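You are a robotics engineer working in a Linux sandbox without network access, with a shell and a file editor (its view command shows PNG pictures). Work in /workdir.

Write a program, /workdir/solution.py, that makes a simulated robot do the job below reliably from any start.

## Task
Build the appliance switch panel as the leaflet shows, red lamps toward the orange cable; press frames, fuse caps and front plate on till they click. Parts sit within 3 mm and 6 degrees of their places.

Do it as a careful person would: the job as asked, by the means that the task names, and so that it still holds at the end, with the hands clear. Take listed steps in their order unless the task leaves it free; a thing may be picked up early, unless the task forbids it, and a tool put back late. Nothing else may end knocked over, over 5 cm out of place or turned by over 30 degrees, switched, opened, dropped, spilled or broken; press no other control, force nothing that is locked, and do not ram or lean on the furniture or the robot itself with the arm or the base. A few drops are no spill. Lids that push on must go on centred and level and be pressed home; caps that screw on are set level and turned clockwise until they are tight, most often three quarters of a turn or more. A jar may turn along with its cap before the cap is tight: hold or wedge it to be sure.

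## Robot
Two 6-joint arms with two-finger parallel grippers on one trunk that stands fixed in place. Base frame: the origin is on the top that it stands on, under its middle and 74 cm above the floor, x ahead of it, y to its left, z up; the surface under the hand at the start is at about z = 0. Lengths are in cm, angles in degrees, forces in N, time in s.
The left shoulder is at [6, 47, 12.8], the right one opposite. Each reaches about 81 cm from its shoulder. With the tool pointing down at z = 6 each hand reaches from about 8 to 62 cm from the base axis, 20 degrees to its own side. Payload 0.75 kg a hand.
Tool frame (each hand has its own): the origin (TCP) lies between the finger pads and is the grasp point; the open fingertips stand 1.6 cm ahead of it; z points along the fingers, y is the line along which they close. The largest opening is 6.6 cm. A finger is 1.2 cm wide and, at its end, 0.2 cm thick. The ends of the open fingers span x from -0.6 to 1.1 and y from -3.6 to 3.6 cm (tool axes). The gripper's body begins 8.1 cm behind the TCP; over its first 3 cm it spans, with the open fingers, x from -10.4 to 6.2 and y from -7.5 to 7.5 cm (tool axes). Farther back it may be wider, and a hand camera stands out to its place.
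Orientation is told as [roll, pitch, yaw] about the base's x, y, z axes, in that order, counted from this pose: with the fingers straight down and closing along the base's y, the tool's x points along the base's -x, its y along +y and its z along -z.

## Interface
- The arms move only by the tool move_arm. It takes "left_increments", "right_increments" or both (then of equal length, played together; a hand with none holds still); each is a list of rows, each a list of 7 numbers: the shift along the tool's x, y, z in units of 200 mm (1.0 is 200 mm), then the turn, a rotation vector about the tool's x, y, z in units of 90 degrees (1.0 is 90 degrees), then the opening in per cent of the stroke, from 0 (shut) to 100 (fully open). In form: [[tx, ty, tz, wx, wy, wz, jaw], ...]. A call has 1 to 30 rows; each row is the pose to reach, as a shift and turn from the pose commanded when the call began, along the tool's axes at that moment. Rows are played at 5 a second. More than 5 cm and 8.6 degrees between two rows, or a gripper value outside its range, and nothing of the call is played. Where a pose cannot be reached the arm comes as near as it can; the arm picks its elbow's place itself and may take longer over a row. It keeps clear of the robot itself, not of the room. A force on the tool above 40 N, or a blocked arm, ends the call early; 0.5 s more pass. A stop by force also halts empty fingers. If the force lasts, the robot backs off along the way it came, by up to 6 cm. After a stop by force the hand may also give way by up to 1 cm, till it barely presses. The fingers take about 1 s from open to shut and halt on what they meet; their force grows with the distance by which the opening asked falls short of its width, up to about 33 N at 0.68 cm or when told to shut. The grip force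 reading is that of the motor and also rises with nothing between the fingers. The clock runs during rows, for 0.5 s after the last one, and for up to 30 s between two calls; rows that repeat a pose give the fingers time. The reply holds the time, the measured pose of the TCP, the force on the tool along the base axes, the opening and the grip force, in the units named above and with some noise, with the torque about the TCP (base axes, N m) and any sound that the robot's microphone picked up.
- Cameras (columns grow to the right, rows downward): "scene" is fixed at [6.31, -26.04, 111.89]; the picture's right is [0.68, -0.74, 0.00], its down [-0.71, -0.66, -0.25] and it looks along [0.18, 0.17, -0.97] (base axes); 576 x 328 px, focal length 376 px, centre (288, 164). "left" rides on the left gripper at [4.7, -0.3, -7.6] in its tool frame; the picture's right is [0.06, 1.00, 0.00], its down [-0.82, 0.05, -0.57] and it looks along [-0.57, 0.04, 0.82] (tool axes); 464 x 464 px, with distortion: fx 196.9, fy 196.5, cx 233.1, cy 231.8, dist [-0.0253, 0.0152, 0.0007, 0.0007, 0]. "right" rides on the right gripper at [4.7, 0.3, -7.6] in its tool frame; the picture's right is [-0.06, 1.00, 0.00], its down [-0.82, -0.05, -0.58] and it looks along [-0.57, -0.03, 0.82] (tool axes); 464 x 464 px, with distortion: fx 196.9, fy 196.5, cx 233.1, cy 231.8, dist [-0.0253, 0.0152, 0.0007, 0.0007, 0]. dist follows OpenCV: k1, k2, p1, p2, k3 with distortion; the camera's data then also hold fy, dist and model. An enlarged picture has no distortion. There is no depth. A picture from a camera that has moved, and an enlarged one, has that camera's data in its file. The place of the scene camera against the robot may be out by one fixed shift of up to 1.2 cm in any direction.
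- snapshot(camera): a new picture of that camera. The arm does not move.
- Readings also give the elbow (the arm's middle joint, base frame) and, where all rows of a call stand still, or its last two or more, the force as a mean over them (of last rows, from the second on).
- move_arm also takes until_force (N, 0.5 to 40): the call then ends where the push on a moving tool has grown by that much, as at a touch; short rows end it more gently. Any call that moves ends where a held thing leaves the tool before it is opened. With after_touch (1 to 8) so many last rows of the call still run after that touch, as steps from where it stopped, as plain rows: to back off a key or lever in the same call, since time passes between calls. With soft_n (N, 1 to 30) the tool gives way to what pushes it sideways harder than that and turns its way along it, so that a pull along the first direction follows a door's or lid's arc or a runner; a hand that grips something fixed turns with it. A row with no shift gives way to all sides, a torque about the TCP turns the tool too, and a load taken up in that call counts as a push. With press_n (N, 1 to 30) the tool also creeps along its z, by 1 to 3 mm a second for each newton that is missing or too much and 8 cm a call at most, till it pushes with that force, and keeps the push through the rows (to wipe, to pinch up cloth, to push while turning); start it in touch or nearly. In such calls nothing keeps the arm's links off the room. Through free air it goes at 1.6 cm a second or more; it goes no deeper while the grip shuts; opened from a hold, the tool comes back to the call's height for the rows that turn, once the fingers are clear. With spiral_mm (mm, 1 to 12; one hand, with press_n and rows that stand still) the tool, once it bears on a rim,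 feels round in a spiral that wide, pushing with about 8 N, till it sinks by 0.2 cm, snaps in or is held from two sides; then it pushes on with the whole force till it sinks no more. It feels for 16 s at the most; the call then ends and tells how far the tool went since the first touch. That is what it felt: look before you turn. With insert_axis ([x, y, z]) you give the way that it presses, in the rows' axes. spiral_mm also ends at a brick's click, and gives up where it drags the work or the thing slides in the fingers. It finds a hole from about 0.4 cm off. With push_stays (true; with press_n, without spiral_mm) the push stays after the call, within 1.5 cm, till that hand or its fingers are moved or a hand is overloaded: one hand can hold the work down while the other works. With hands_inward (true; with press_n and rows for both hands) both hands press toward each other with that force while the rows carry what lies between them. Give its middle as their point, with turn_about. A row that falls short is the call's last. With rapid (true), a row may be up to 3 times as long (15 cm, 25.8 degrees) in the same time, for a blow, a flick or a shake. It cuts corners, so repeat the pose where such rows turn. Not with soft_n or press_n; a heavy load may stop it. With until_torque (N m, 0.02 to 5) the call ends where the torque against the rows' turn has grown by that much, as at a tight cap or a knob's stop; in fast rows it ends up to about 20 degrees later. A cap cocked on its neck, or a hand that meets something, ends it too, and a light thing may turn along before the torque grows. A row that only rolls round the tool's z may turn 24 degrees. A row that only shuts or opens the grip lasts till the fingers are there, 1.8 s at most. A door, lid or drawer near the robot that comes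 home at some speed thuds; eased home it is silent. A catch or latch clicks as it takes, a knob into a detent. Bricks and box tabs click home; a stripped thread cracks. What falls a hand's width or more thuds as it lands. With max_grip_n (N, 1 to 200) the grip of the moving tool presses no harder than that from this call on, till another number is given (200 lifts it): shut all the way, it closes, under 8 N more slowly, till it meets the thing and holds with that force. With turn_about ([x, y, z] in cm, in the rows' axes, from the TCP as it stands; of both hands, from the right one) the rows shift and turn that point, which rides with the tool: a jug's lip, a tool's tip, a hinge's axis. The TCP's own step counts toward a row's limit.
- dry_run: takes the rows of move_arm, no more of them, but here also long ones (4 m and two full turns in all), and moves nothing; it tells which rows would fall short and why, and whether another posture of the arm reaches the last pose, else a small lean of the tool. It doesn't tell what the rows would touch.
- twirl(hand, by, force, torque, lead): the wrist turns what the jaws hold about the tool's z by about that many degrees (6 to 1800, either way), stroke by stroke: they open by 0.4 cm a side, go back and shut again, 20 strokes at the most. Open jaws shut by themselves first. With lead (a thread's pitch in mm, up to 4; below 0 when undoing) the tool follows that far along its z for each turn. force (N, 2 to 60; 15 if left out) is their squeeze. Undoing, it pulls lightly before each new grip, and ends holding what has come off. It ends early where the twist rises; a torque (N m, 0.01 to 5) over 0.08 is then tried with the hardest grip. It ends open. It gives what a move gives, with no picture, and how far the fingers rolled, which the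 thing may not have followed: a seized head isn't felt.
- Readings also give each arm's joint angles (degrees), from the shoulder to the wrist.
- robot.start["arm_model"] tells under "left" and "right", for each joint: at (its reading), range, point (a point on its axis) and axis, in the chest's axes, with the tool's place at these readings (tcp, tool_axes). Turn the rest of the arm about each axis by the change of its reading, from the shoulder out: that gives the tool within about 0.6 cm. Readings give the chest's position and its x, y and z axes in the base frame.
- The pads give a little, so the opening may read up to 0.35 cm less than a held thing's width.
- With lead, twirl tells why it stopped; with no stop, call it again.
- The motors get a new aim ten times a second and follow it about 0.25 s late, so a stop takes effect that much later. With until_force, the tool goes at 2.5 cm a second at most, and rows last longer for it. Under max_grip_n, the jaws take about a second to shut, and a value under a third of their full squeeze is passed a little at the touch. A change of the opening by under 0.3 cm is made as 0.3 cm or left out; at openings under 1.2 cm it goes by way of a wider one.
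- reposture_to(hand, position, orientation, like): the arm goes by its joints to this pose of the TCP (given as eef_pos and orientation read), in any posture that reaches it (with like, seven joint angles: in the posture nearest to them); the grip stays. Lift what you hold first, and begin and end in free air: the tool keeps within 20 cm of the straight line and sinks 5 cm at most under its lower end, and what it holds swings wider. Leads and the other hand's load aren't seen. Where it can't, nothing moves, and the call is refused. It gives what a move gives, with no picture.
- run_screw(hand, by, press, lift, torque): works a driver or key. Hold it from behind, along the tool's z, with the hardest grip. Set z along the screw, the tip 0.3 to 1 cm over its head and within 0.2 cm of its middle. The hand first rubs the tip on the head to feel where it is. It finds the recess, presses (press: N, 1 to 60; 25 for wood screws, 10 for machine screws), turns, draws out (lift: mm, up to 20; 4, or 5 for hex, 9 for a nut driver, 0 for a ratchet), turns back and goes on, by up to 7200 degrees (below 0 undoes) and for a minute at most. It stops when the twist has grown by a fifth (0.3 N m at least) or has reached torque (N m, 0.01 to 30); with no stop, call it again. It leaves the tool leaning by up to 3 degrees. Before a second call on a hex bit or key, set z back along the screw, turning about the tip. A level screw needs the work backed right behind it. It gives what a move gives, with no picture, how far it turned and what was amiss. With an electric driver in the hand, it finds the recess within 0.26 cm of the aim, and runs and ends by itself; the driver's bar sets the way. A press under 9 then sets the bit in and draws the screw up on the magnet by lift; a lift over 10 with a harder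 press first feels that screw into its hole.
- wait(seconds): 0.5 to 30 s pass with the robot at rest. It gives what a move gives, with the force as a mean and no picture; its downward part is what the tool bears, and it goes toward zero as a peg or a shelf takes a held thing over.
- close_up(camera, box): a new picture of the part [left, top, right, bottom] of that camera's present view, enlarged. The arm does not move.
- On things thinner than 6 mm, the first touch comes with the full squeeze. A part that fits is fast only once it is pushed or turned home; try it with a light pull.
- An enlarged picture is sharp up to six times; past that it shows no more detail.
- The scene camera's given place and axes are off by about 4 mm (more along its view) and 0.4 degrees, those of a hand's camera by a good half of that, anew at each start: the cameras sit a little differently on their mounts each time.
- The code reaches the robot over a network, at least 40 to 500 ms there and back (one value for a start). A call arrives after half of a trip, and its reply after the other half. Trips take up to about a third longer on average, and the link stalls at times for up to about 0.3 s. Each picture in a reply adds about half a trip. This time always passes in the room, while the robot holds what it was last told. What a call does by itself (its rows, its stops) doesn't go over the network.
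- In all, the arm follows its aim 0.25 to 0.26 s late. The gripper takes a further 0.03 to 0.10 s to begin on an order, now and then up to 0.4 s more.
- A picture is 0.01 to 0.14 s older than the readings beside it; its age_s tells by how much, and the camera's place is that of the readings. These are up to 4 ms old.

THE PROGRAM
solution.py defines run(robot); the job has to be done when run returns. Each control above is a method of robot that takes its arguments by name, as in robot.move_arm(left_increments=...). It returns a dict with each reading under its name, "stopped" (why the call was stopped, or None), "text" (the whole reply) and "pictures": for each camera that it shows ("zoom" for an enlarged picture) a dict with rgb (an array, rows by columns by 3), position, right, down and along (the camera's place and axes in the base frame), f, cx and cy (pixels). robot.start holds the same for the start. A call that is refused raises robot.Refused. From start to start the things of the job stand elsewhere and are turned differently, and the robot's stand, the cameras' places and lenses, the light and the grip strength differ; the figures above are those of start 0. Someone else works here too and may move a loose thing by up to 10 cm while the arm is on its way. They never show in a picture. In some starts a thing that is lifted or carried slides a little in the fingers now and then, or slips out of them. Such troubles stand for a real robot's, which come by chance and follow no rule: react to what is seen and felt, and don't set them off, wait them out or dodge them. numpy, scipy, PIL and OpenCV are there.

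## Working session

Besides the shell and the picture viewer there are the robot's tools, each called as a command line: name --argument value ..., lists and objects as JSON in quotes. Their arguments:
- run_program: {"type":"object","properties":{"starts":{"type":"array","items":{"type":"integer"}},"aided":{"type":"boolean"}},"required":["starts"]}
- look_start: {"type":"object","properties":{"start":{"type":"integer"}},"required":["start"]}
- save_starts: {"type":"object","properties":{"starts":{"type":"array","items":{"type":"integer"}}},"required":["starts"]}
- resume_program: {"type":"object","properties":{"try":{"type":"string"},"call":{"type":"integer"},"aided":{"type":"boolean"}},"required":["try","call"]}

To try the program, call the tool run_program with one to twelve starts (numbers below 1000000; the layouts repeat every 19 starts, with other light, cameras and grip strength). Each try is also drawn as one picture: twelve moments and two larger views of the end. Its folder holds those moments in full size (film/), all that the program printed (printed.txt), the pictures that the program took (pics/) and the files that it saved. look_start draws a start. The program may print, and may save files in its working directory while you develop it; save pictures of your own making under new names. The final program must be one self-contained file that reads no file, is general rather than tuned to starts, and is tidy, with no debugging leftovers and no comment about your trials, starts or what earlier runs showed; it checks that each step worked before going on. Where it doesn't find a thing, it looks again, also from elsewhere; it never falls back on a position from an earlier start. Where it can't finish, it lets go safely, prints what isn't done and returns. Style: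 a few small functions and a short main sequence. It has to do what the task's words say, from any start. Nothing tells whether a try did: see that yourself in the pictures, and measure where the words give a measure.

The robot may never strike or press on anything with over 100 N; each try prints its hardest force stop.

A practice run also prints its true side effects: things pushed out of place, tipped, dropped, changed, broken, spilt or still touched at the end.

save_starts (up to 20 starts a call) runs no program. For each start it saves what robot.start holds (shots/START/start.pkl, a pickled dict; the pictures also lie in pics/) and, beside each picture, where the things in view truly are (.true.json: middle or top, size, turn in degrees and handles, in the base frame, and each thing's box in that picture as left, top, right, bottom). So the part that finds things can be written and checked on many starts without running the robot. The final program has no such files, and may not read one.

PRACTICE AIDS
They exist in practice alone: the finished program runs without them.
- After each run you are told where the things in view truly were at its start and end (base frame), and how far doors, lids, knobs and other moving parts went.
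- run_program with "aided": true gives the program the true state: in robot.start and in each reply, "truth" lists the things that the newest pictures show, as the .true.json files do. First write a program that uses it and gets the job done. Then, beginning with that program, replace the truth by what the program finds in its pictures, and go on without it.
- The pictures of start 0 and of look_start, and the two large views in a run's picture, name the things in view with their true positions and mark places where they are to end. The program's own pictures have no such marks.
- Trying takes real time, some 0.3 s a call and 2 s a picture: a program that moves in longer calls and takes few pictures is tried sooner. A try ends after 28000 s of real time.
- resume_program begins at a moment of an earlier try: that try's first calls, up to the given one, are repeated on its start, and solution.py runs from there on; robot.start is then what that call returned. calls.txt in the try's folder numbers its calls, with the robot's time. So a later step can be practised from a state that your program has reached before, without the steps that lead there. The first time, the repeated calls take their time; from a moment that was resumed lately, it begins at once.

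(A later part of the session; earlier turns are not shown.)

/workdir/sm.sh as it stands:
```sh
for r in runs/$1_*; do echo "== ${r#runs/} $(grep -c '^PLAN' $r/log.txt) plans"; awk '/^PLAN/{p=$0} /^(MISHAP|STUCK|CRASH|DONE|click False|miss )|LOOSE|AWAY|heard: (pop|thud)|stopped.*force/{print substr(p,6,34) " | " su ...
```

run_program --starts '[116,117,118,119,120,121,122,123,124,125,126,127]'

```text
start 116: the program ran to its end; ended at 1109 s after 823 calls; force stops 5, the hardest at 41 N; side effects: none; picture: runs/052_start116/film.png
truly, at the start (base frame, cm): fridge switch module middle [16.4, 15.3, 1.9], turned 75.0 degrees; fuse module middle [37.1, -22.0, 3.3], turned 102.0 degrees; cartridge fuse middle [23.0, -15.1, 2.5], turned -90.0 degrees; hood switch module middle [14.8, 33.7, 1.2], turned -147.0 degrees; fuse module middle [45.9, -21.7, 3.3], turned 72.0 degrees; cartridge fuse middle [23.0, -22.3, 2.5], turned -90.0 degrees; washer switch module middle [26.9, 36.7, 3.1], turned -77.0 degrees; fuse module middle [30.6, -39.3, 3.3], turned 77.0 degrees; cartridge fuse middle [23.0, -18.7, 2.5], turned -90.0 degrees; hob switch module middle [27.5, 22.8, 3.1], turned -77.0 degrees; fuse module middle [34.7, -32.3, 3.3], turned -171.0 degrees; cartridge fuse middle [23.0, -25.9, 2.5], turned -90.0 degrees; grid frame middle [45.5, 22.0, 2.3], turned -90.0 degrees; grid frame middle [36.7, 22.0, 2.3], turned -90.0 degrees; fuse cap middle [27.7, -14.0, 2.1], turned -90.0 degrees; fuse cap middle [27.7, -19.2, 2.1], turned -90.0 degrees
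truly, at the end (base frame, cm): fridge switch module middle [36.9, 5.8, 6.9], turned -91.0 degrees; fuse module middle [30.9, 5.8, 7.1], turned -91.0 degrees; hood switch module middle [36.9, 3.2, 6.9], turned -91.0 degrees; fuse module middle [30.8, 3.3, 7.1], turned -92.0 degrees; washer switch module middle [36.8, 0.7, 6.9], turned -91.0 degrees; fuse module middle [30.7, -1.8, 7.1], turned -91.0 degrees; hob switch module middle [36.8, -1.8, 6.9], turned -91.0 degrees; fuse module middle [30.8, 0.7, 7.1], turned -91.0 degrees; grid frame middle [30.9, 2.0, 6.9], turned -91.0 degrees; grid frame middle [36.9, 1.9, 6.9], turned 89.0 degrees; fuse cap middle [30.9, 5.8, 9.6], turned 17.0 degrees; fuse cap middle [30.8, 3.3, 9.6], turned 24.0 degrees; fuse cap middle [30.8, 0.7, 9.6], turned 59.0 degrees; fuse cap middle [30.7, -1.8, 9.6], turned 50.0 degrees; front plate middle [33.9, 2.0, 7.2], turned 89.0 degrees

start 117: the program ran to its end; ended at 1046 s after 738 calls; force stops 0; side effects: none; picture: runs/052_start117/film.png
truly, at the start (base frame, cm): fridge switch module middle [20.2, 12.9, 3.1], turned 158.0 degrees; fuse module middle [34.3, -14.0, 3.3], turned -86.0 degrees; cartridge fuse middle [23.0, -15.1, 2.5], turned -90.0 degrees; hood switch module middle [20.5, 28.4, 3.1], turned 91.0 degrees; fuse module middle [36.2, -19.6, 3.3], turned -113.0 degrees; cartridge fuse middle [23.0, -22.3, 2.5], turned -90.0 degrees; washer switch module middle [13.7, 6.0, 1.9], turned -71.0 degrees; fuse module middle [31.1, -40.3, 3.3], turned 50.0 degrees; cartridge fuse middle [23.0, -18.7, 2.5], turned -90.0 degrees; hob switch module middle [24.7, 19.0, 3.1], turned 82.0 degrees; fuse module middle [32.3, -30.2, 3.3], turned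 15.0 degrees; cartridge fuse middle [23.0, -25.9, 2.5], turned -90.0 degrees; grid frame middle [45.5, 22.0, 2.3], turned -90.0 degrees; grid frame middle [36.7, 22.0, 2.3], turned -90.0 degrees; fuse cap middle [27.7, -14.0, 2.1], turned -90.0 degrees; fuse cap middle [27.7, -19.2, 2.1], turned -90.0 degrees
truly, at the end (base frame, cm): fridge switch module middle [36.7, 4.9, 6.9], turned -91.0 degrees; fuse module middle [30.6, 5.0, 7.1], turned -90.0 degrees; cartridge fuse middle [30.6, 4.9, 8.8], turned -164.0 degrees; hood switch module middle [36.6, 2.3, 6.9], turned -91.0 degrees; fuse module middle [30.5, 2.4, 7.1], turned 90.0 degrees; cartridge fuse middle [30.6, 2.3, 8.8], turned 24.0 degrees; washer switch module middle [36.6, -0.2, 6.9], turned -91.0 degrees; fuse module middle [30.6, -2.6, 7.1], turned 90.0 degrees; cartridge fuse middle [30.5, -0.2, 8.8], turned 34.0 degrees; hob switch module middle [36.6, -2.8, 6.9], turned -91.0 degrees; fuse module middle [30.6, -0.2, 7.1], turned 90.0 degrees; grid frame middle [30.6, 1.1, 6.9], turned -90.0 degrees; grid frame middle [36.6, 1.1, 6.9], turned 89.0 degrees; fuse cap middle [30.6, 5.0, 9.6], turned 165.0 degrees; fuse cap middle [30.5, 2.4, 9.6], turned 23.0 degrees; fuse cap middle [30.6, -0.2, 9.6], turned 42.0 degrees

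start 118: the program ran to its end; ended at 2012 s after 1583 calls; force stops 1, the hardest at 47 N; side effects: none; picture: runs/052_start118/film.png
truly, at the start (base frame, cm): fridge switch module middle [17.2, 25.3, 2.4], turned -63.0 degrees; fuse module middle [34.3, -9.0, 3.3], turned -86.0 degrees; cartridge fuse middle [23.0, -10.1, 2.5], turned -90.0 degrees; hood switch module middle [15.5, 11.8, 1.2], turned -156.0 degrees; fuse module middle [35.7, -14.8, 3.3], turned -116.0 degrees; cartridge fuse middle [23.0, -17.3, 2.5], turned -90.0 degrees; washer switch module middle [16.3, -6.5, 1.9], turned -62.0 degrees; fuse module middle [32.2, -24.0, 3.3], turned 170.0 degrees; cartridge fuse middle [23.0, -13.7, 2.5], turned -90.0 degrees; hob switch module middle [20.1, 33.7, 3.1], turned -86.0 degrees; fuse module middle [32.5, -34.4, 3.3], turned 145.0 degrees; cartridge fuse middle [23.0, -20.9, 2.5], turned -90.0 degrees; grid frame middle [45.5, 27.0, 2.3], turned -90.0 degrees; grid frame middle [36.7, 27.0, 2.3], turned -90.0 degrees; fuse cap middle [27.7, -9.0, 2.1], turned -90.0 degrees; fuse cap middle [27.7, -14.2, 2.1], turned -90.0 degrees
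truly, at the end (base frame, cm): fridge switch module middle [36.7, 10.1, 6.9], turned -90.0 degrees; fuse module middle [30.4, 10.0, 8.3], turned -90.0 degrees; hood switch module middle [36.7, 7.6, 6.9], turned -90.0 degrees; fuse module middle [30.8, 7.4, 7.1], turned 90.0 degrees; washer switch module middle [36.7, 5.0, 6.9], turned -90.0 degrees; fuse module middle [30.7, 4.9, 7.1], turned 90.0 degrees; hob switch module middle [36.7, 2.5, 6.9], turned -90.0 degrees; fuse module middle [30.7, 2.4, 7.1], turned 90.0 degrees; grid frame middle [30.8, 6.2, 6.9], turned -90.0 degrees; grid frame middle [36.8, 6.2, 6.9], turned 90.0 degrees; fuse cap middle [28.6, -9.6, 2.1], turned -93.0 degrees; fuse cap middle [27.7, -14.2, 2.1], turned -90.0 degrees; fuse cap middle [27.7, -19.4, 2.1], turned -90.0 degrees; fuse cap middle [27.7, -24.6, 2.1], turned -90.0 degrees; front plate middle [45.5, -27.5, 3.9], turned -90.0 degrees; switch box middle [34.8, 6.2, 4.3], turned -90.0 degrees

start 119: the program ran to its end; ended at 2387 s after 1585 calls; force stops 3, the hardest at 46 N; side effects: none; picture: runs/052_start119/film.png
truly, at the start (base frame, cm): fridge switch module middle [16.0, 13.1, 1.9], turned -25.0 degrees; fuse module middle [34.3, -9.0, 3.3], turned -86.0 degrees; cartridge fuse middle [23.0, -10.1, 2.5], turned -90.0 degrees; hood switch module middle [15.5, 25.3, 1.9], turned -58.0 degrees; fuse module middle [33.9, -14.6, 3.3], turned -89.0 degrees; cartridge fuse middle [23.0, -17.3, 2.5], turned -90.0 degrees; washer switch module middle [20.8, 16.6, 3.1], turned 178.0 degrees; fuse module middle [34.3, -20.2, 3.3], turned -92.0 degrees; cartridge fuse middle [23.0, -13.7, 2.5], turned -90.0 degrees; hob switch module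 middle [23.1, 31.4, 3.1], turned -1.0 degrees; fuse module middle [32.1, -29.7, 3.3], turned -2.0 degrees; cartridge fuse middle [23.0, -20.9, 2.5], turned -90.0 degrees; grid frame middle [45.5, 27.0, 2.3], turned -90.0 degrees; grid frame middle [36.7, 27.0, 2.3], turned -90.0 degrees; fuse cap middle [27.0, -7.3, 2.1], turned -127.0 degrees; fuse cap middle [27.7, -14.2, 2.1], turned -90.0 degrees
truly, at the end (base frame, cm): fridge switch module middle [36.0, 10.0, 6.9], turned -93.0 degrees; fuse module middle [30.1, 10.3, 7.1], turned -93.0 degrees; hood switch module middle [36.0, 7.5, 6.9], turned -93.0 degrees; fuse module middle [30.0, 7.8, 7.1], turned 87.0 degrees; washer switch module middle [35.8, 5.0, 6.9], turned -93.0 degrees; fuse module middle [29.8, 5.2, 7.1], turned 87.0 degrees; hob switch module middle [35.7, 2.4, 6.9], turned -93.0 degrees; fuse module middle [29.4, 2.7, 8.3], turned 87.0 degrees; grid frame middle [29.9, 6.5, 6.9], turned 87.0 degrees; grid frame middle [35.9, 6.2, 6.9], turned -93.0 degrees; fuse cap middle [30.1, 10.3, 9.6], turned 163.0 degrees; fuse cap middle [30.0, 7.8, 9.6], turned 12.0 degrees; fuse cap middle [29.8, 5.2, 9.6], turned 30.0 degrees; fuse cap middle [28.4, -24.5, 2.1], turned -93.0 degrees; front plate middle [45.5, -27.5, 3.9], turned -90.0 degrees; switch box middle [33.9, 6.3, 4.3], turned -93.0 degrees

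start 120: the program ran to its end; ended at 444 s after 284 calls; force stops 0; side effects: none; picture: runs/052_start120/film.png
truly, at the start (base frame, cm): fridge switch module middle [15.0, 14.2, 1.9], turned 4.0 degrees; fuse module middle [34.3, -9.0, 3.3], turned -86.0 degrees; cartridge fuse middle [23.0, -10.1, 2.5], turned -90.0 degrees; hood switch module middle [26.8, 42.8, 3.1], turned -141.0 degrees; fuse module middle [33.9, -14.6, 3.3], turned -89.0 degrees; cartridge fuse middle [23.0, -17.3, 2.5], turned -90.0 degrees; washer switch module middle [17.4, 26.5, 2.4], turned 106.0 degrees; fuse module middle [34.3, -20.2, 3.3], turned -92.0 degrees; cartridge fuse middle [23.0, -13.7, 2.5], turned -90.0 degrees; hob switch module middle [15.7, 7.9, 1.2], turned 150.0 degrees; fuse module middle [33.5, -29.8, 3.3], turned 62.0 degrees; cartridge fuse middle [23.0, -20.9, 2.5], turned -90.0 degrees; grid frame middle [45.5, 27.0, 2.3], turned -90.0 degrees; grid frame middle [36.7, 27.0, 2.3], turned -90.0 degrees; fuse cap middle [27.7, -9.0, 2.1], turned -90.0 degrees; fuse cap middle [27.7, -14.2, 2.1], turned -90.0 degrees
truly, at the end (base frame, cm): fridge switch module middle [36.5, 9.8, 6.9], turned -90.0 degrees; fuse module middle [34.3, -9.0, 3.3], turned -86.0 degrees; hood switch module middle [36.5, 7.3, 6.9], turned -90.0 degrees; fuse module middle [33.9, -14.6, 3.3], turned -89.0 degrees; cartridge fuse middle [23.0, -17.3, 2.5], turned -90.0 degrees; washer switch module middle [36.5, 4.7, 6.9], turned -90.0 degrees; fuse module middle [34.3, -20.2, 3.3], turned -92.0 degrees; cartridge fuse middle [23.0, -13.7, 2.5], turned -90.0 degrees; hob switch module middle [17.6, 0.5, 1.7], turned 0.0 degrees; fuse module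 middle [33.5, -29.8, 3.3], turned 62.0 degrees; cartridge fuse middle [23.0, -20.9, 2.5], turned -90.0 degrees; grid frame middle [30.5, 6.0, 6.9], turned 90.0 degrees; grid frame middle [36.5, 6.0, 6.9], turned -90.0 degrees; fuse cap middle [27.7, -9.0, 2.1], turned -90.0 degrees; fuse cap middle [27.7, -14.2, 2.1], turned -90.0 degrees; fuse cap middle [27.7, -19.4, 2.1], turned -90.0 degrees

start 121: the program ran to its end; ended at 935 s after 725 calls; force stops 0; side effects: none; picture: runs/052_start121/film.png
truly, at the start (base frame, cm): fridge switch module middle [13.3, 6.5, 1.9], turned 13.0 degrees; fuse module middle [32.3, -35.7, 3.3], turned -103.0 degrees; cartridge fuse middle [23.0, -15.1, 2.5], turned -90.0 degrees; hood switch module middle [15.3, 20.1, 1.9], turned -98.0 degrees; fuse module middle [35.2, -15.5, 3.3], turned 142.0 degrees; washer switch module middle [22.0, 17.9, 3.1], turned -65.0 degrees; fuse module middle [34.3, -25.2, 3.3], turned -92.0 degrees; hob switch module middle [21.3, 28.8, 3.1], turned -122.0 degrees; fuse module middle [33.9, -30.8, 3.3], turned -95.0 degrees; cartridge fuse middle [23.0, -25.9, 2.5], turned -90.0 degrees; grid frame middle [45.5, 22.0, 2.3], turned -90.0 degrees; grid frame middle [36.7, 22.0, 2.3], turned -90.0 degrees; fuse cap middle [27.7, -14.0, 2.1], turned -90.0 degrees; fuse cap middle [27.7, -19.2, 2.1], turned -90.0 degrees; fuse cap middle [27.7, -24.4, 2.1], turned -90.0 degrees; fuse cap middle [27.7, -29.6, 2.1], turned -90.0 degrees
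truly, at the end (base frame, cm): fridge switch module middle [36.5, 4.9, 6.9], turned -90.0 degrees; fuse module middle [30.5, -2.8, 7.1], turned -91.0 degrees; cartridge fuse middle [30.5, 4.7, 8.8], turned 18.0 degrees; hood switch module middle [36.5, 2.3, 6.9], turned -90.0 degrees; fuse module middle [30.5, 4.8, 7.1], turned 90.0 degrees; washer switch module middle [36.5, -0.3, 6.9], turned -90.0 degrees; fuse module middle [30.5, 2.2, 7.1], turned 90.0 degrees; hob switch module middle [36.5, -2.8, 6.9], turned -90.0 degrees; fuse module middle [30.5, -0.3, 7.1], turned 90.0 degrees; grid frame middle [30.6, 1.0, 6.9], turned -90.0 degrees; grid frame middle [36.6, 1.0, 6.9], turned 90.0 degrees; fuse cap middle [30.5, 4.8, 9.6], turned 166.0 degrees; fuse cap middle [30.5, 2.2, 9.6], turned 28.0 degrees; fuse cap middle [30.5, -0.3, 9.6], turned 39.0 degrees; fuse cap middle [30.5, -2.8, 9.6], turned 47.0 degrees; front plate middle [33.6, 1.0, 7.2], turned 90.0 degrees

start 122: the program ran to its end; ended at 1062 s after 724 calls; force stops 0; side effects: none; picture: runs/052_start122/film.png
truly, at the start (base frame, cm): fridge switch module middle [26.6, 30.4, 3.1], turned -80.0 degrees; fuse module middle [33.5, -18.5, 3.3], turned -149.0 degrees; cartridge fuse middle [23.0, -15.1, 2.5], turned -90.0 degrees; hood switch module middle [19.9, 11.5, 3.1], turned -60.0 degrees; fuse module middle [31.2, -36.6, 3.3], turned 115.0 degrees; cartridge fuse middle [23.0, -22.3, 2.5], turned -90.0 degrees; washer switch module middle [16.5, 26.8, 1.2], turned 167.0 degrees; fuse module middle [34.3, -25.2, 3.3], turned -92.0 degrees; cartridge fuse middle [23.0, -18.7, 2.5], turned -90.0 degrees; hob switch module middle [19.7, 1.0, 3.1],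 turned 58.0 degrees; fuse module middle [33.9, -30.8, 3.3], turned -95.0 degrees; cartridge fuse middle [23.0, -25.9, 2.5], turned -90.0 degrees; grid frame middle [45.5, 22.0, 2.3], turned -90.0 degrees; grid frame middle [36.7, 22.0, 2.3], turned -90.0 degrees; fuse cap middle [27.7, -14.0, 2.1], turned -90.0 degrees; fuse cap middle [27.7, -19.2, 2.1], turned -90.0 degrees
truly, at the end (base frame, cm): fridge switch module middle [36.6, 5.1, 6.9], turned -89.0 degrees; fuse module middle [30.5, 5.1, 7.1], turned 90.0 degrees; hood switch module middle [36.6, 2.5, 6.9], turned -91.0 degrees; fuse module middle [30.5, -2.6, 7.1], turned 90.0 degrees; washer switch module middle [36.5, 0.0, 6.9], turned -90.0 degrees; fuse module middle [30.5, 2.5, 7.1], turned 90.0 degrees; hob switch module middle [36.5, -2.6, 6.9], turned -90.0 degrees; fuse module middle [30.5, 0.0, 7.1], turned -90.0 degrees; grid frame middle [30.5, 1.3, 6.9], turned -90.0 degrees; grid frame middle [36.5, 1.2, 6.9], turned 89.0 degrees; fuse cap middle [30.5, 5.1, 9.6], turned 167.0 degrees; fuse cap middle [30.5, 2.5, 9.6], turned 22.0 degrees; fuse cap middle [30.5, 0.0, 9.6], turned 164.0 degrees; fuse cap middle [30.5, -2.6, 9.6], turned 45.0 degrees; front plate middle [33.5, 1.3, 7.2], turned -90.0 degrees

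start 123: the program ran to its end; ended at 1048 s after 754 calls; force stops 0; side effects: none; picture: runs/052_start123/film.png
truly, at the start (base frame, cm): fridge switch module middle [17.3, -3.1, 1.9], turned 14.0 degrees; fuse module middle [34.3, -14.0, 3.3], turned -86.0 degrees; cartridge fuse middle [23.0, -15.1, 2.5], turned -90.0 degrees; hood switch module middle [23.7, 18.0, 3.1], turned -81.0 degrees; fuse module middle [33.9, -19.6, 3.3], turned -89.0 degrees; washer switch module middle [13.5, 16.8, 1.9], turned -19.0 degrees; fuse module middle [33.4, -25.6, 3.3], turned 113.0 degrees; cartridge fuse middle [23.0, -18.7, 2.5], turned -90.0 degrees; hob switch module middle [22.2, 22.4, 3.1], turned 93.0 degrees; fuse module middle [31.1, -32.5, 3.3], turned 0.0 degrees; cartridge fuse middle [23.0, -25.9, 2.5], turned -90.0 degrees; grid frame middle [45.5, 22.0, 2.3], turned -90.0 degrees; grid frame middle [36.7, 22.0, 2.3], turned -90.0 degrees; fuse cap middle [27.7, -14.0, 2.1], turned -90.0 degrees; fuse cap middle [27.7, -19.2, 2.1], turned -90.0 degrees; fuse cap middle [27.7, -24.4, 2.1], turned -90.0 degrees
truly, at the end (base frame, cm): fridge switch module middle [36.7, 4.4, 6.9], turned -90.0 degrees; fuse module middle [30.7, 4.4, 7.1], turned -90.0 degrees; hood switch module middle [36.7, 1.9, 6.9], turned -90.0 degrees; fuse module middle [30.6, 1.8, 7.1], turned 90.0 degrees; washer switch module middle [36.7, -0.7, 6.9], turned -90.0 degrees; fuse module middle [30.6, -0.7, 7.1], turned -90.0 degrees; hob switch module middle [36.7, -3.3, 6.9], turned -90.0 degrees; fuse module middle [30.7, -3.3, 7.1], turned 89.0 degrees; grid frame middle [30.7, 0.5, 6.9], turned -90.0 degrees; grid frame middle [36.7, 0.6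, 6.9], turned 90.0 degrees; fuse cap middle [30.7, 4.4, 9.6], turned 166.0 degrees; fuse cap middle [30.6, 1.8, 9.6], turned 168.0 degrees; fuse cap middle [30.6, -0.7, 9.6], turned 166.0 degrees; fuse cap middle [30.7, -3.3, 9.6], turned 167.0 degrees; front plate middle [33.7, 0.6, 7.2], turned -90.0 degrees

start 124: the program ran to its end; ended at 1066 s after 740 calls; force stops 0; side effects: none; picture: runs/052_start124/film.png
truly, at the start (base frame, cm): fridge switch module middle [29.2, 33.8, 3.1], turned -165.0 degrees; fuse module middle [42.1, -31.2, 3.3], turned -42.0 degrees; cartridge fuse middle [23.0, -25.1, 2.5], turned -90.0 degrees; hood switch module middle [21.4, 20.2, 3.1], turned 83.0 degrees; fuse module middle [35.1, -30.9, 3.3], turned -99.0 degrees; cartridge fuse middle [23.0, -32.3, 2.5], turned -90.0 degrees; washer switch module middle [14.5, -14.9, 1.9], turned -13.0 degrees; fuse module middle [33.9, -23.4, 3.3], turned -177.0 degrees; cartridge fuse middle [23.0, -28.7, 2.5], turned -90.0 degrees; hob switch module middle [15.7, 30.0, 1.2], turned 148.0 degrees; fuse module middle [34.5, -38.1, 3.3], turned 9.0 degrees; cartridge fuse middle [23.0, -35.9, 2.5], turned -90.0 degrees; grid frame middle [45.5, 12.0, 2.3], turned -90.0 degrees; grid frame middle [36.7, 12.0, 2.3], turned -90.0 degrees; fuse cap middle [27.7, -24.0, 2.1], turned -90.0 degrees; fuse cap middle [27.7, -29.2, 2.1], turned -90.0 degrees
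truly, at the end (base frame, cm): fridge switch module middle [34.9, -4.7, 6.9], turned -89.0 degrees; fuse module middle [29.1, -9.9, 7.1], turned 92.0 degrees; hood switch module middle [35.0, -7.2, 6.9], turned -89.0 degrees; fuse module middle [29.0, -7.4, 7.1], turned -89.0 degrees; washer switch module middle [35.1, -9.8, 6.9], turned -88.0 degrees; fuse module middle [28.9, -4.9, 7.1], turned -88.0 degrees; hob switch module middle [35.1, -12.4, 6.9], turned -88.0 degrees; fuse module middle [29.1, -12.5, 7.1], turned 91.0 degrees; grid frame middle [29.0, -8.7, 6.9], turned -88.0 degrees; grid frame middle [35.0, -8.5, 6.9], turned -89.0 degrees; fuse cap middle [28.9, -4.9, 9.6], turned -5.0 degrees; fuse cap middle [29.0, -7.4, 9.6], turned -111.0 degrees; fuse cap middle [29.1, -9.9, 9.6], turned -101.0 degrees; fuse cap middle [29.1, -12.5, 9.6], turned 0.0 degrees; front plate middle [32.0, -8.6, 7.2], turned 92.0 degrees; switch box middle [33.0, -8.6, 4.3], turned -89.0 degrees

start 125: the program ran to its end; ended at 1142 s after 798 calls; force stops 4, the hardest at 50 N; side effects: none; picture: runs/052_start125/film.png
truly, at the start (base frame, cm): fridge switch module middle [15.7, 0.4, 1.9], turned -18.0 degrees; fuse module middle [34.3, -24.0, 3.3], turned -86.0 degrees; cartridge fuse middle [23.0, -25.1, 2.5], turned -90.0 degrees; hood switch module middle [26.5, 9.1, 3.1], turned -130.0 degrees; fuse module middle [43.7, -31.4, 3.3], turned -117.0 degrees; cartridge fuse middle [23.0, -32.3, 2.5], turned -90.0 degrees; washer switch module middle [16.1, 11.9, 1.9], turned 166.0 degrees; fuse module middle [30.5, -49.9, 3.3], turned 69.0 degrees; cartridge fuse middle [23.0, -28.7, 2.5], turned -90.0 degrees; hob switch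 module middle [17.6, 27.2, 2.4], turned 84.0 degrees; fuse module middle [34.1, -43.0, 3.3], turned -95.0 degrees; cartridge fuse middle [23.0, -35.9, 2.5], turned -90.0 degrees; grid frame middle [45.5, 12.0, 2.3], turned -90.0 degrees; grid frame middle [36.7, 12.0, 2.3], turned -90.0 degrees; fuse cap middle [27.7, -24.0, 2.1], turned -90.0 degrees; fuse cap middle [27.7, -29.2, 2.1], turned -90.0 degrees
truly, at the end (base frame, cm): fridge switch module middle [36.8, -4.2, 6.9], turned -91.0 degrees; fuse module middle [30.9, -4.1, 7.1], turned -92.0 degrees; hood switch module middle [36.8, -6.8, 6.9], turned -91.0 degrees; fuse module middle [30.8, -6.7, 7.1], turned -91.0 degrees; washer switch module middle [36.8, -9.3, 6.9], turned -91.0 degrees; fuse module middle [30.7, -11.7, 7.1], turned 89.0 degrees; hob switch module middle [36.7, -11.8, 6.9], turned -91.0 degrees; fuse module middle [30.8, -9.2, 7.1], turned 89.0 degrees; grid frame middle [30.8, -7.9, 6.9], turned -91.0 degrees; grid frame middle [36.8, -8.0, 6.9], turned -91.0 degrees; fuse cap middle [30.9, -4.1, 9.6], turned 58.0 degrees; fuse cap middle [30.8, -6.7, 9.6], turned -140.0 degrees; fuse cap middle [30.8, -9.2, 9.6], turned 105.0 degrees; fuse cap middle [30.7, -11.7, 9.6], turned 34.0 degrees; front plate middle [33.8, -7.9, 7.2], turned 88.0 degrees; switch kit board middle [35.5, -9.0, 2.1], turned -90.0 degrees

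start 126: the program ran to its end; ended at 1015 s after 703 calls; force stops 0; side effects: none; picture: runs/052_start126/film.png
truly, at the start (base frame, cm): fridge switch module middle [22.8, 40.1, 3.1], turned -1.0 degrees; fuse module middle [32.5, -14.2, 3.3], turned 32.0 degrees; cartridge fuse middle [23.0, -15.1, 2.5], turned -90.0 degrees; hood switch module middle [28.0, 40.0, 3.1], turned 11.0 degrees; fuse module middle [33.9, -19.6, 3.3], turned -89.0 degrees; cartridge fuse middle [23.0, -22.3, 2.5], turned -90.0 degrees; washer switch module middle [16.0, 17.0, 2.3], turned -96.0 degrees; fuse module middle [30.3, -38.1, 3.3], turned 21.0 degrees; cartridge fuse middle [23.0, -18.7, 2.5], turned -90.0 degrees; hob switch module middle [17.2, 30.4, 2.4], turned -73.0 degrees; fuse module middle [33.8, -24.3, 3.3], turned -69.0 degrees; cartridge fuse middle [23.0, -25.9, 2.5], turned -90.0 degrees; grid frame middle [45.5, 22.0, 2.3], turned -90.0 degrees; grid frame middle [36.7, 22.0, 2.3], turned -90.0 degrees; fuse cap middle [27.7, -14.0, 2.1], turned -90.0 degrees; fuse cap middle [27.7, -19.2, 2.1], turned -90.0 degrees
truly, at the end (base frame, cm): fridge switch module middle [36.4, 5.1, 6.9], turned -92.0 degrees; fuse module middle [30.4, 5.3, 7.1], turned -92.0 degrees; hood switch module middle [36.3, 2.5, 6.9], turned -92.0 degrees; fuse module middle [30.3, 2.7, 7.1], turned 88.0 degrees; washer switch module middle [36.2, 0.0, 6.9], turned -92.0 degrees; fuse module middle [30.1, -2.4, 7.1], turned 88.0 degrees; hob switch module middle [36.1, -2.5, 6.9], turned -92.0 degrees; fuse module middle [30.2, 0.2, 7.1], turned 88.0 degrees; grid frame middle [30.3, 1.5, 6.9], turned -92.0 degrees; grid frame middle [36.3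, 1.3, 6.9], turned 88.0 degrees; fuse cap middle [30.4, 5.3, 9.6], turned 174.0 degrees; fuse cap middle [30.3, 2.7, 9.6], turned 28.0 degrees; fuse cap middle [30.2, 0.2, 9.6], turned 93.0 degrees; fuse cap middle [30.1, -2.4, 9.6], turned 44.0 degrees; front plate middle [33.3, 1.4, 7.2], turned -92.0 degrees

start 127: the program ran to its end; ended at 922 s after 709 calls; force stops 0; side effects: none; picture: runs/052_start127/film.png
truly, at the start (base frame, cm): fridge switch module middle [20.0, 32.7, 3.1], turned -72.0 degrees; fuse module middle [34.3, -14.0, 3.3], turned -86.0 degrees; cartridge fuse middle [23.0, -15.1, 2.5], turned -90.0 degrees; hood switch module middle [23.7, 24.7, 3.1], turned -94.0 degrees; fuse module middle [33.9, -19.6, 3.3], turned -89.0 degrees; cartridge fuse middle [23.0, -22.3, 2.5], turned -90.0 degrees; washer switch module middle [13.1, -3.6, 1.9], turned -15.0 degrees; fuse module middle [34.3, -25.2, 3.3], turned -92.0 degrees; cartridge fuse middle [23.0, -18.7, 2.5], turned -90.0 degrees; hob switch module middle [16.8, 17.9, 2.3], turned -100.0 degrees; fuse module middle [31.8, -34.5, 3.3], turned -160.0 degrees; cartridge fuse middle [23.0, -25.9, 2.5], turned -90.0 degrees; grid frame middle [45.5, 22.0, 2.3], turned -90.0 degrees; grid frame middle [36.7, 22.0, 2.3], turned -90.0 degrees; fuse cap middle [27.7, -14.0, 2.1], turned -90.0 degrees; fuse cap middle [27.7, -19.2, 2.1], turned -90.0 degrees
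truly, at the end (base frame, cm): fridge switch module middle [36.5, 5.0, 6.9], turned -90.0 degrees; fuse module middle [30.4, 4.8, 7.1], turned 90.0 degrees; hood switch module middle [36.5, 2.4, 6.9], turned -90.0 degrees; fuse module middle [30.4, 2.3, 7.1], turned 90.0 degrees; washer switch module middle [36.5, -0.1, 6.9], turned -90.0 degrees; fuse module middle [30.5, -0.2, 7.1], turned 90.0 degrees; hob switch module middle [36.5, -2.7, 6.9], turned -90.0 degrees; fuse module middle [30.5, -2.8, 7.1], turned -90.0 degrees; grid frame middle [30.5, 1.1, 6.9], turned -90.0 degrees; grid frame middle [36.5, 1.1, 6.9], turned 90.0 degrees; fuse cap middle [30.4, 4.8, 9.6], turned 168.0 degrees; fuse cap middle [30.4, 2.3, 9.6], turned 22.0 degrees; fuse cap middle [30.5, -0.2, 9.6], turned 40.0 degrees; front plate middle [33.5, 1.1, 7.2], turned 91.0 degrees
```

```bash
cd /workdir && ls && cat hook.py && sh sm.sh 052 | grep -v AWAY | head -120
```

```text
__pycache__
build.py
calls.py
caps.py
chain.py
dev.py
dims.py
dn.py
drift.py
exp.py
fake.py
final.py
flow.py
harness.py
held.py
hook.py
hyp.py
hyp2.py
hyp3.py
hyp4.py
hyp5.py
mg.py
mont.py
nv.py
old
pics
pk.py
pm.py
pr.py
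raw.py
rb.py
resume.txt
runs
shots
slides.py
sm.sh
solution.py
src
start0
stiff.py
truth.pkl
truth_all.txt
# stress: aim half of the caps' first tries off by 0.1 to 0.35 cm
def _wrap(g):
    import numpy as np
    old=g['aim_at']; rng=np.random.default_rng(); seen=[]
    def aim_at(world,hand,target,height,within):
        if hand.load.part.kind.name=='cap' and hand.load not in seen:
            seen.append(hand.load); a=rng.uniform(0,6.3); r=rng.uniform(.1,.35)*(rng.random()<.5)
            g['note']('stress',float(r)); target=target@g['shift'](r*np.cos(a),r*np.sin(a),0)
        return old(world,hand,target,height,within)
    g['aim_at']=aim_at
_wrap(g)
== 052_start116 23 plans
cap at x -3, y -1.27 in the box [ | held 0.38 [ 0. 0.01 0. 0.08 0. -0.01] 0.65 [ 0. 0.03 0.08 -0.09 8.78 -0. ] LOOSE #183
cap at x -3, y -1.27 in the box [ | [630] move_arm 851.1 | stops so far: 1, the hardest at 41 N / stopped in row 2 (right hand): the force on the tool passed its limit at 41 N (the re
cap at x -3, y -1.27 in the box [ | [656] move_arm 876.7 | stops so far: 2, the hardest at 41 N / stopped in row 2 (right hand): the force on the tool passed its limit at 40 N (the re
cap at x -3, y -1.27 in the box [ | [667] move_arm 904.0 | stops so far: 3, the hardest at 41 N / stopped in row 2 (right hand): the force on the tool passed its limit at 41 N (the re
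cap at x -3, y -1.27 in the box [ | [689] move_arm 925.3 | stops so far: 4, the hardest at 41 N / stopped in row 2 (right hand): the force on the tool passed its limit at 40 N (the re
cap at x -3, y -1.27 in the box [ | [699] move_arm 951.6 | stops so far: 5, the hardest at 41 N / stopped in row 2 (right hand): the force on the tool passed its limit at 41 N (the re
cap at x -3, y -1.27 in the box [ | MISHAP it does not click
plate at x 0, y 0 in the box [ 45. | DONE
== 052_start117 20 plans
cap at x -3, y 3.81 in the box [ 2 | held 0.24 [-0. -0. -0.44 0. 0. 0.01] 0.52 [ -0. 0. -0.56 -0.04 -10.61 -0.02] LOOSE #165
cap at x -3, y -3.81 in the box [ | held 0.16 [-0. 0.04 -0.45 0. -0. 0. ] 0.41 [-0. -0. -0.52 -0.05 -9.33 -0.01] LOOSE #190
plate at x 0, y 0 in the box [ 45. | DONE
== 052_start118 36 plans
green switch at x 3, y 1.27 in the | MISHAP it is not where it was seen
green switch at x 3, y 1.27 in the | MISHAP it is not where it was seen
fuse module at x -3, y -1.27 in th | MISHAP it is not where it was seen
red fuse at x -3, y -3.81 in the b | held 0.23 [-0.05 0. -0.37 0.04 5.07 0.01] 0.42 [ -0.09 -0.01 0.15 -0.02 -33.82 0.01] LOOSE #188
red fuse at x -3, y -3.81 in the b | held 0.4 [ 0.04 0.01 0.26 -0. 17.61 0. ] 0.6 [-0.06 0.01 -0.1 -0.1 34.3 -0.01] LOOSE #189
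cap at x -3, y 3.81 in the box [28 | [693] move_arm 962.1 | stops so far: 1, the hardest at 47 N / stopped in row 2 (left hand): the force on the tool passed its limit at 47 N (the rea
cap at x -3, y 3.81 in the box [28 | MISHAP it does not click
cap at x -3, y 3.81 in the box [28 | MISHAP it does not click
cap at x -3, y 3.81 in the box [29 | MISHAP it does not click
cap at x -3, y 3.81 in the box [29 | MISHAP it does not click
cap at x -3, y 3.81 in the box [29 | MISHAP it does not click
cap at x -3, y 3.81 in the box [29 | MISHAP it does not click
cap at x -3, y 3.81 in the box [29 | MISHAP it does not click
cap at x -3, y 3.81 in the box [29 | MISHAP it does not click
cap at x -3, y 3.81 in the box [29 | MISHAP it does not click
cap at x -3, y 3.81 in the box [29 | MISHAP it does not click
cap at x -3, y 3.81 in the box [29 | MISHAP it does not click
cap at x -3, y 3.81 in the box [29 | MISHAP it does not click
cap at x -3, y 3.81 in the box [29 | MISHAP it does not click
cap at x -3, y 3.81 in the box [29 | MISHAP it does not click
cap at x -3, y 3.81 in the box [29 | STUCK cap at x -3, y 3.81 in the box it failed too often
== 052_start119 33 plans
green switch at x 3, y 1.27 in the | MISHAP it is not where it was seen
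cap at x -3, y -1.27 in the box [ | held 0.35 [ 0. -0. -0. 0.08 0. 0. ] 0.71 [ 0. 0.01 0.04 -0.13 7.04 0.03] LOOSE #185
cap at x -3, y -3.81 in the box [ | [695] move_arm 1106.5 | stops so far: 1, the hardest at 40 N / stopped in row 2 (right hand): the force on the tool passed its limit at 40 N (the r
cap at x -3, y -3.81 in the box [ | [708] move_arm 1122.2 | stops so far: 2, the hardest at 40 N / stopped in row 3 (right hand): the force on the tool passed its limit at 40 N (the r
cap at x -3, y -3.81 in the box [ | MISHAP the arm was stopped on its way
cap at x -3, y -3.81 in the box [ | [718] move_arm 1138.9 | stops so far: 3, the hardest at 46 N / stopped in row 1 (right hand): the force on the tool passed its limit at 46 N (the r
cap at x -3, y -3.81 in the box [ | MISHAP the box is not where it was
cap at x -3, y -3.81 in the box [ | MISHAP it does not click
cap at x -3, y -3.81 in the box [ | MISHAP it does not click
cap at x -3, y -3.81 in the box [ | held 0.28 [ 0. -0.02 -0.02 0.04 0. 0.02] 0.57 [0. 0. 0.06 0.04 8.01 0.01] LOOSE #245
cap at x -3, y -3.81 in the box [ | MISHAP it does not click
cap at x -3, y -3.81 in the box [ | held 0.29 [ 0. -0.01 -0. 0.1 0. -0.03] 0.6 [ 0.02 0.02 0.07 0. 7.63 -0. ] LOOSE #258
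cap at x -3, y -3.81 in the box [ | MISHAP it does not click
cap at x -3, y -3.81 in the box [ | MISHAP it does not click
cap at x -3, y -3.81 in the box [ | MISHAP it does not click
cap at x -3, y -3.81 in the box [ | held 0.29 [ 0. 0.02 -0.03 0.02 -0. -0. ] 0.57 [ 0.02 0.03 0.07 0.04 8.71 -0.02] LOOSE #295
cap at x -3, y -3.81 in the box [ | MISHAP it does not click
cap at x -3, y -3.81 in the box [ | MISHAP it does not click
cap at x -3, y -3.81 in the box [ | held 0.37 [-0. 0.01 -0.03 -0.01 0. 0.02] 0.66 [ 0. 0.02 0.04 -0.04 8.93 0.01] LOOSE #314
cap at x -3, y -3.81 in the box [ | MISHAP it does not click
cap at x -3, y -3.81 in the box [ | MISHAP it does not click
cap at x -3, y -3.81 in the box [ | MISHAP it does not click
cap at x -3, y -3.81 in the box [ | MISHAP it does not click
cap at x -3, y -3.81 in the box [ | STUCK cap at x -3, y -3.81 in the box it failed too often
cap at x -3, y -3.81 in the box [ | held 0.3 [ 0. 0. -0.1 -0. 0. 0.01] 0.73 [ 0. 0. -0. 0.02 12.31 -0.01] LOOSE #366
== 052_start120 9 plans
yellow switch at x 3, y -3.81 in t | MISHAP it slipped out of the fingers
yellow switch at x 3, y -3.81 in t | [274] move_arm 426.1 | heard: thud / stopped in row 9 (left hand): the held thing left the tool; the commanded pose is now the measured one
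yellow switch at x 3, y -3.81 in t | MISHAP it slipped out of the fingers
yellow switch at x 3, y -3.81 in t | STUCK yellow switch at x 3, y -3.81 in the box no part for it could be found and reached
== 052_start121 20 plans
plate at x 0, y 0 in the box [ 45. | DONE
== 052_start122 22 plans
blue switch at x 3, y 3.81 in the | MISHAP it is not where it was seen
plate at x 0, y 0 in the box [ 46. | DONE
== 052_start123 20 plans
plate at x 0, y 0 in the box [ 46. | DONE
== 052_start124 21 plans
missing ['black switch']
plate at x 0, y 0 in the box [ 45. | DONE
== 052_start125 22 plans
cap at x -3, y 1.27 in the box [ 2 | [593] move_arm 836.3 | stops so far: 1, the hardest at 41 N / stopped in row 2 (right hand): the force on the tool passed its limit at 41 N (the re
cap at x -3, y 1.27 in the box [ 2 | [615] move_arm 875.3 | stops so far: 2, the hardest at 42 N / stopped in row 2 (right hand): the force on the tool passed its limit at 42 N (the re
cap at x -3, y 1.27 in the box [ 2 | [638] move_arm 915.8 | stops so far: 3, the hardest at 43 N / stopped in row 2 (right hand): the force on the tool passed its limit at 43 N (the re
cap at x -3, y 1.27 in the box [ 2 | MISHAP it does not click
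cap at x -3, y 1.27 in the box [ 2 | [654] move_arm 939.7 | stops so far: 4, the hardest at 50 N / stopped in row 3 (right hand): the force on the tool passed its limit at 50 N (the re
plate at x 0, y 0 in the box [ 44. | DONE
== 052_start126 22 plans
plate at x 0, y 0 in the box [ 46. | DONE
== 052_start127 21 plans
plate at x 0, y 0 in the box [ 45. | DONE
```

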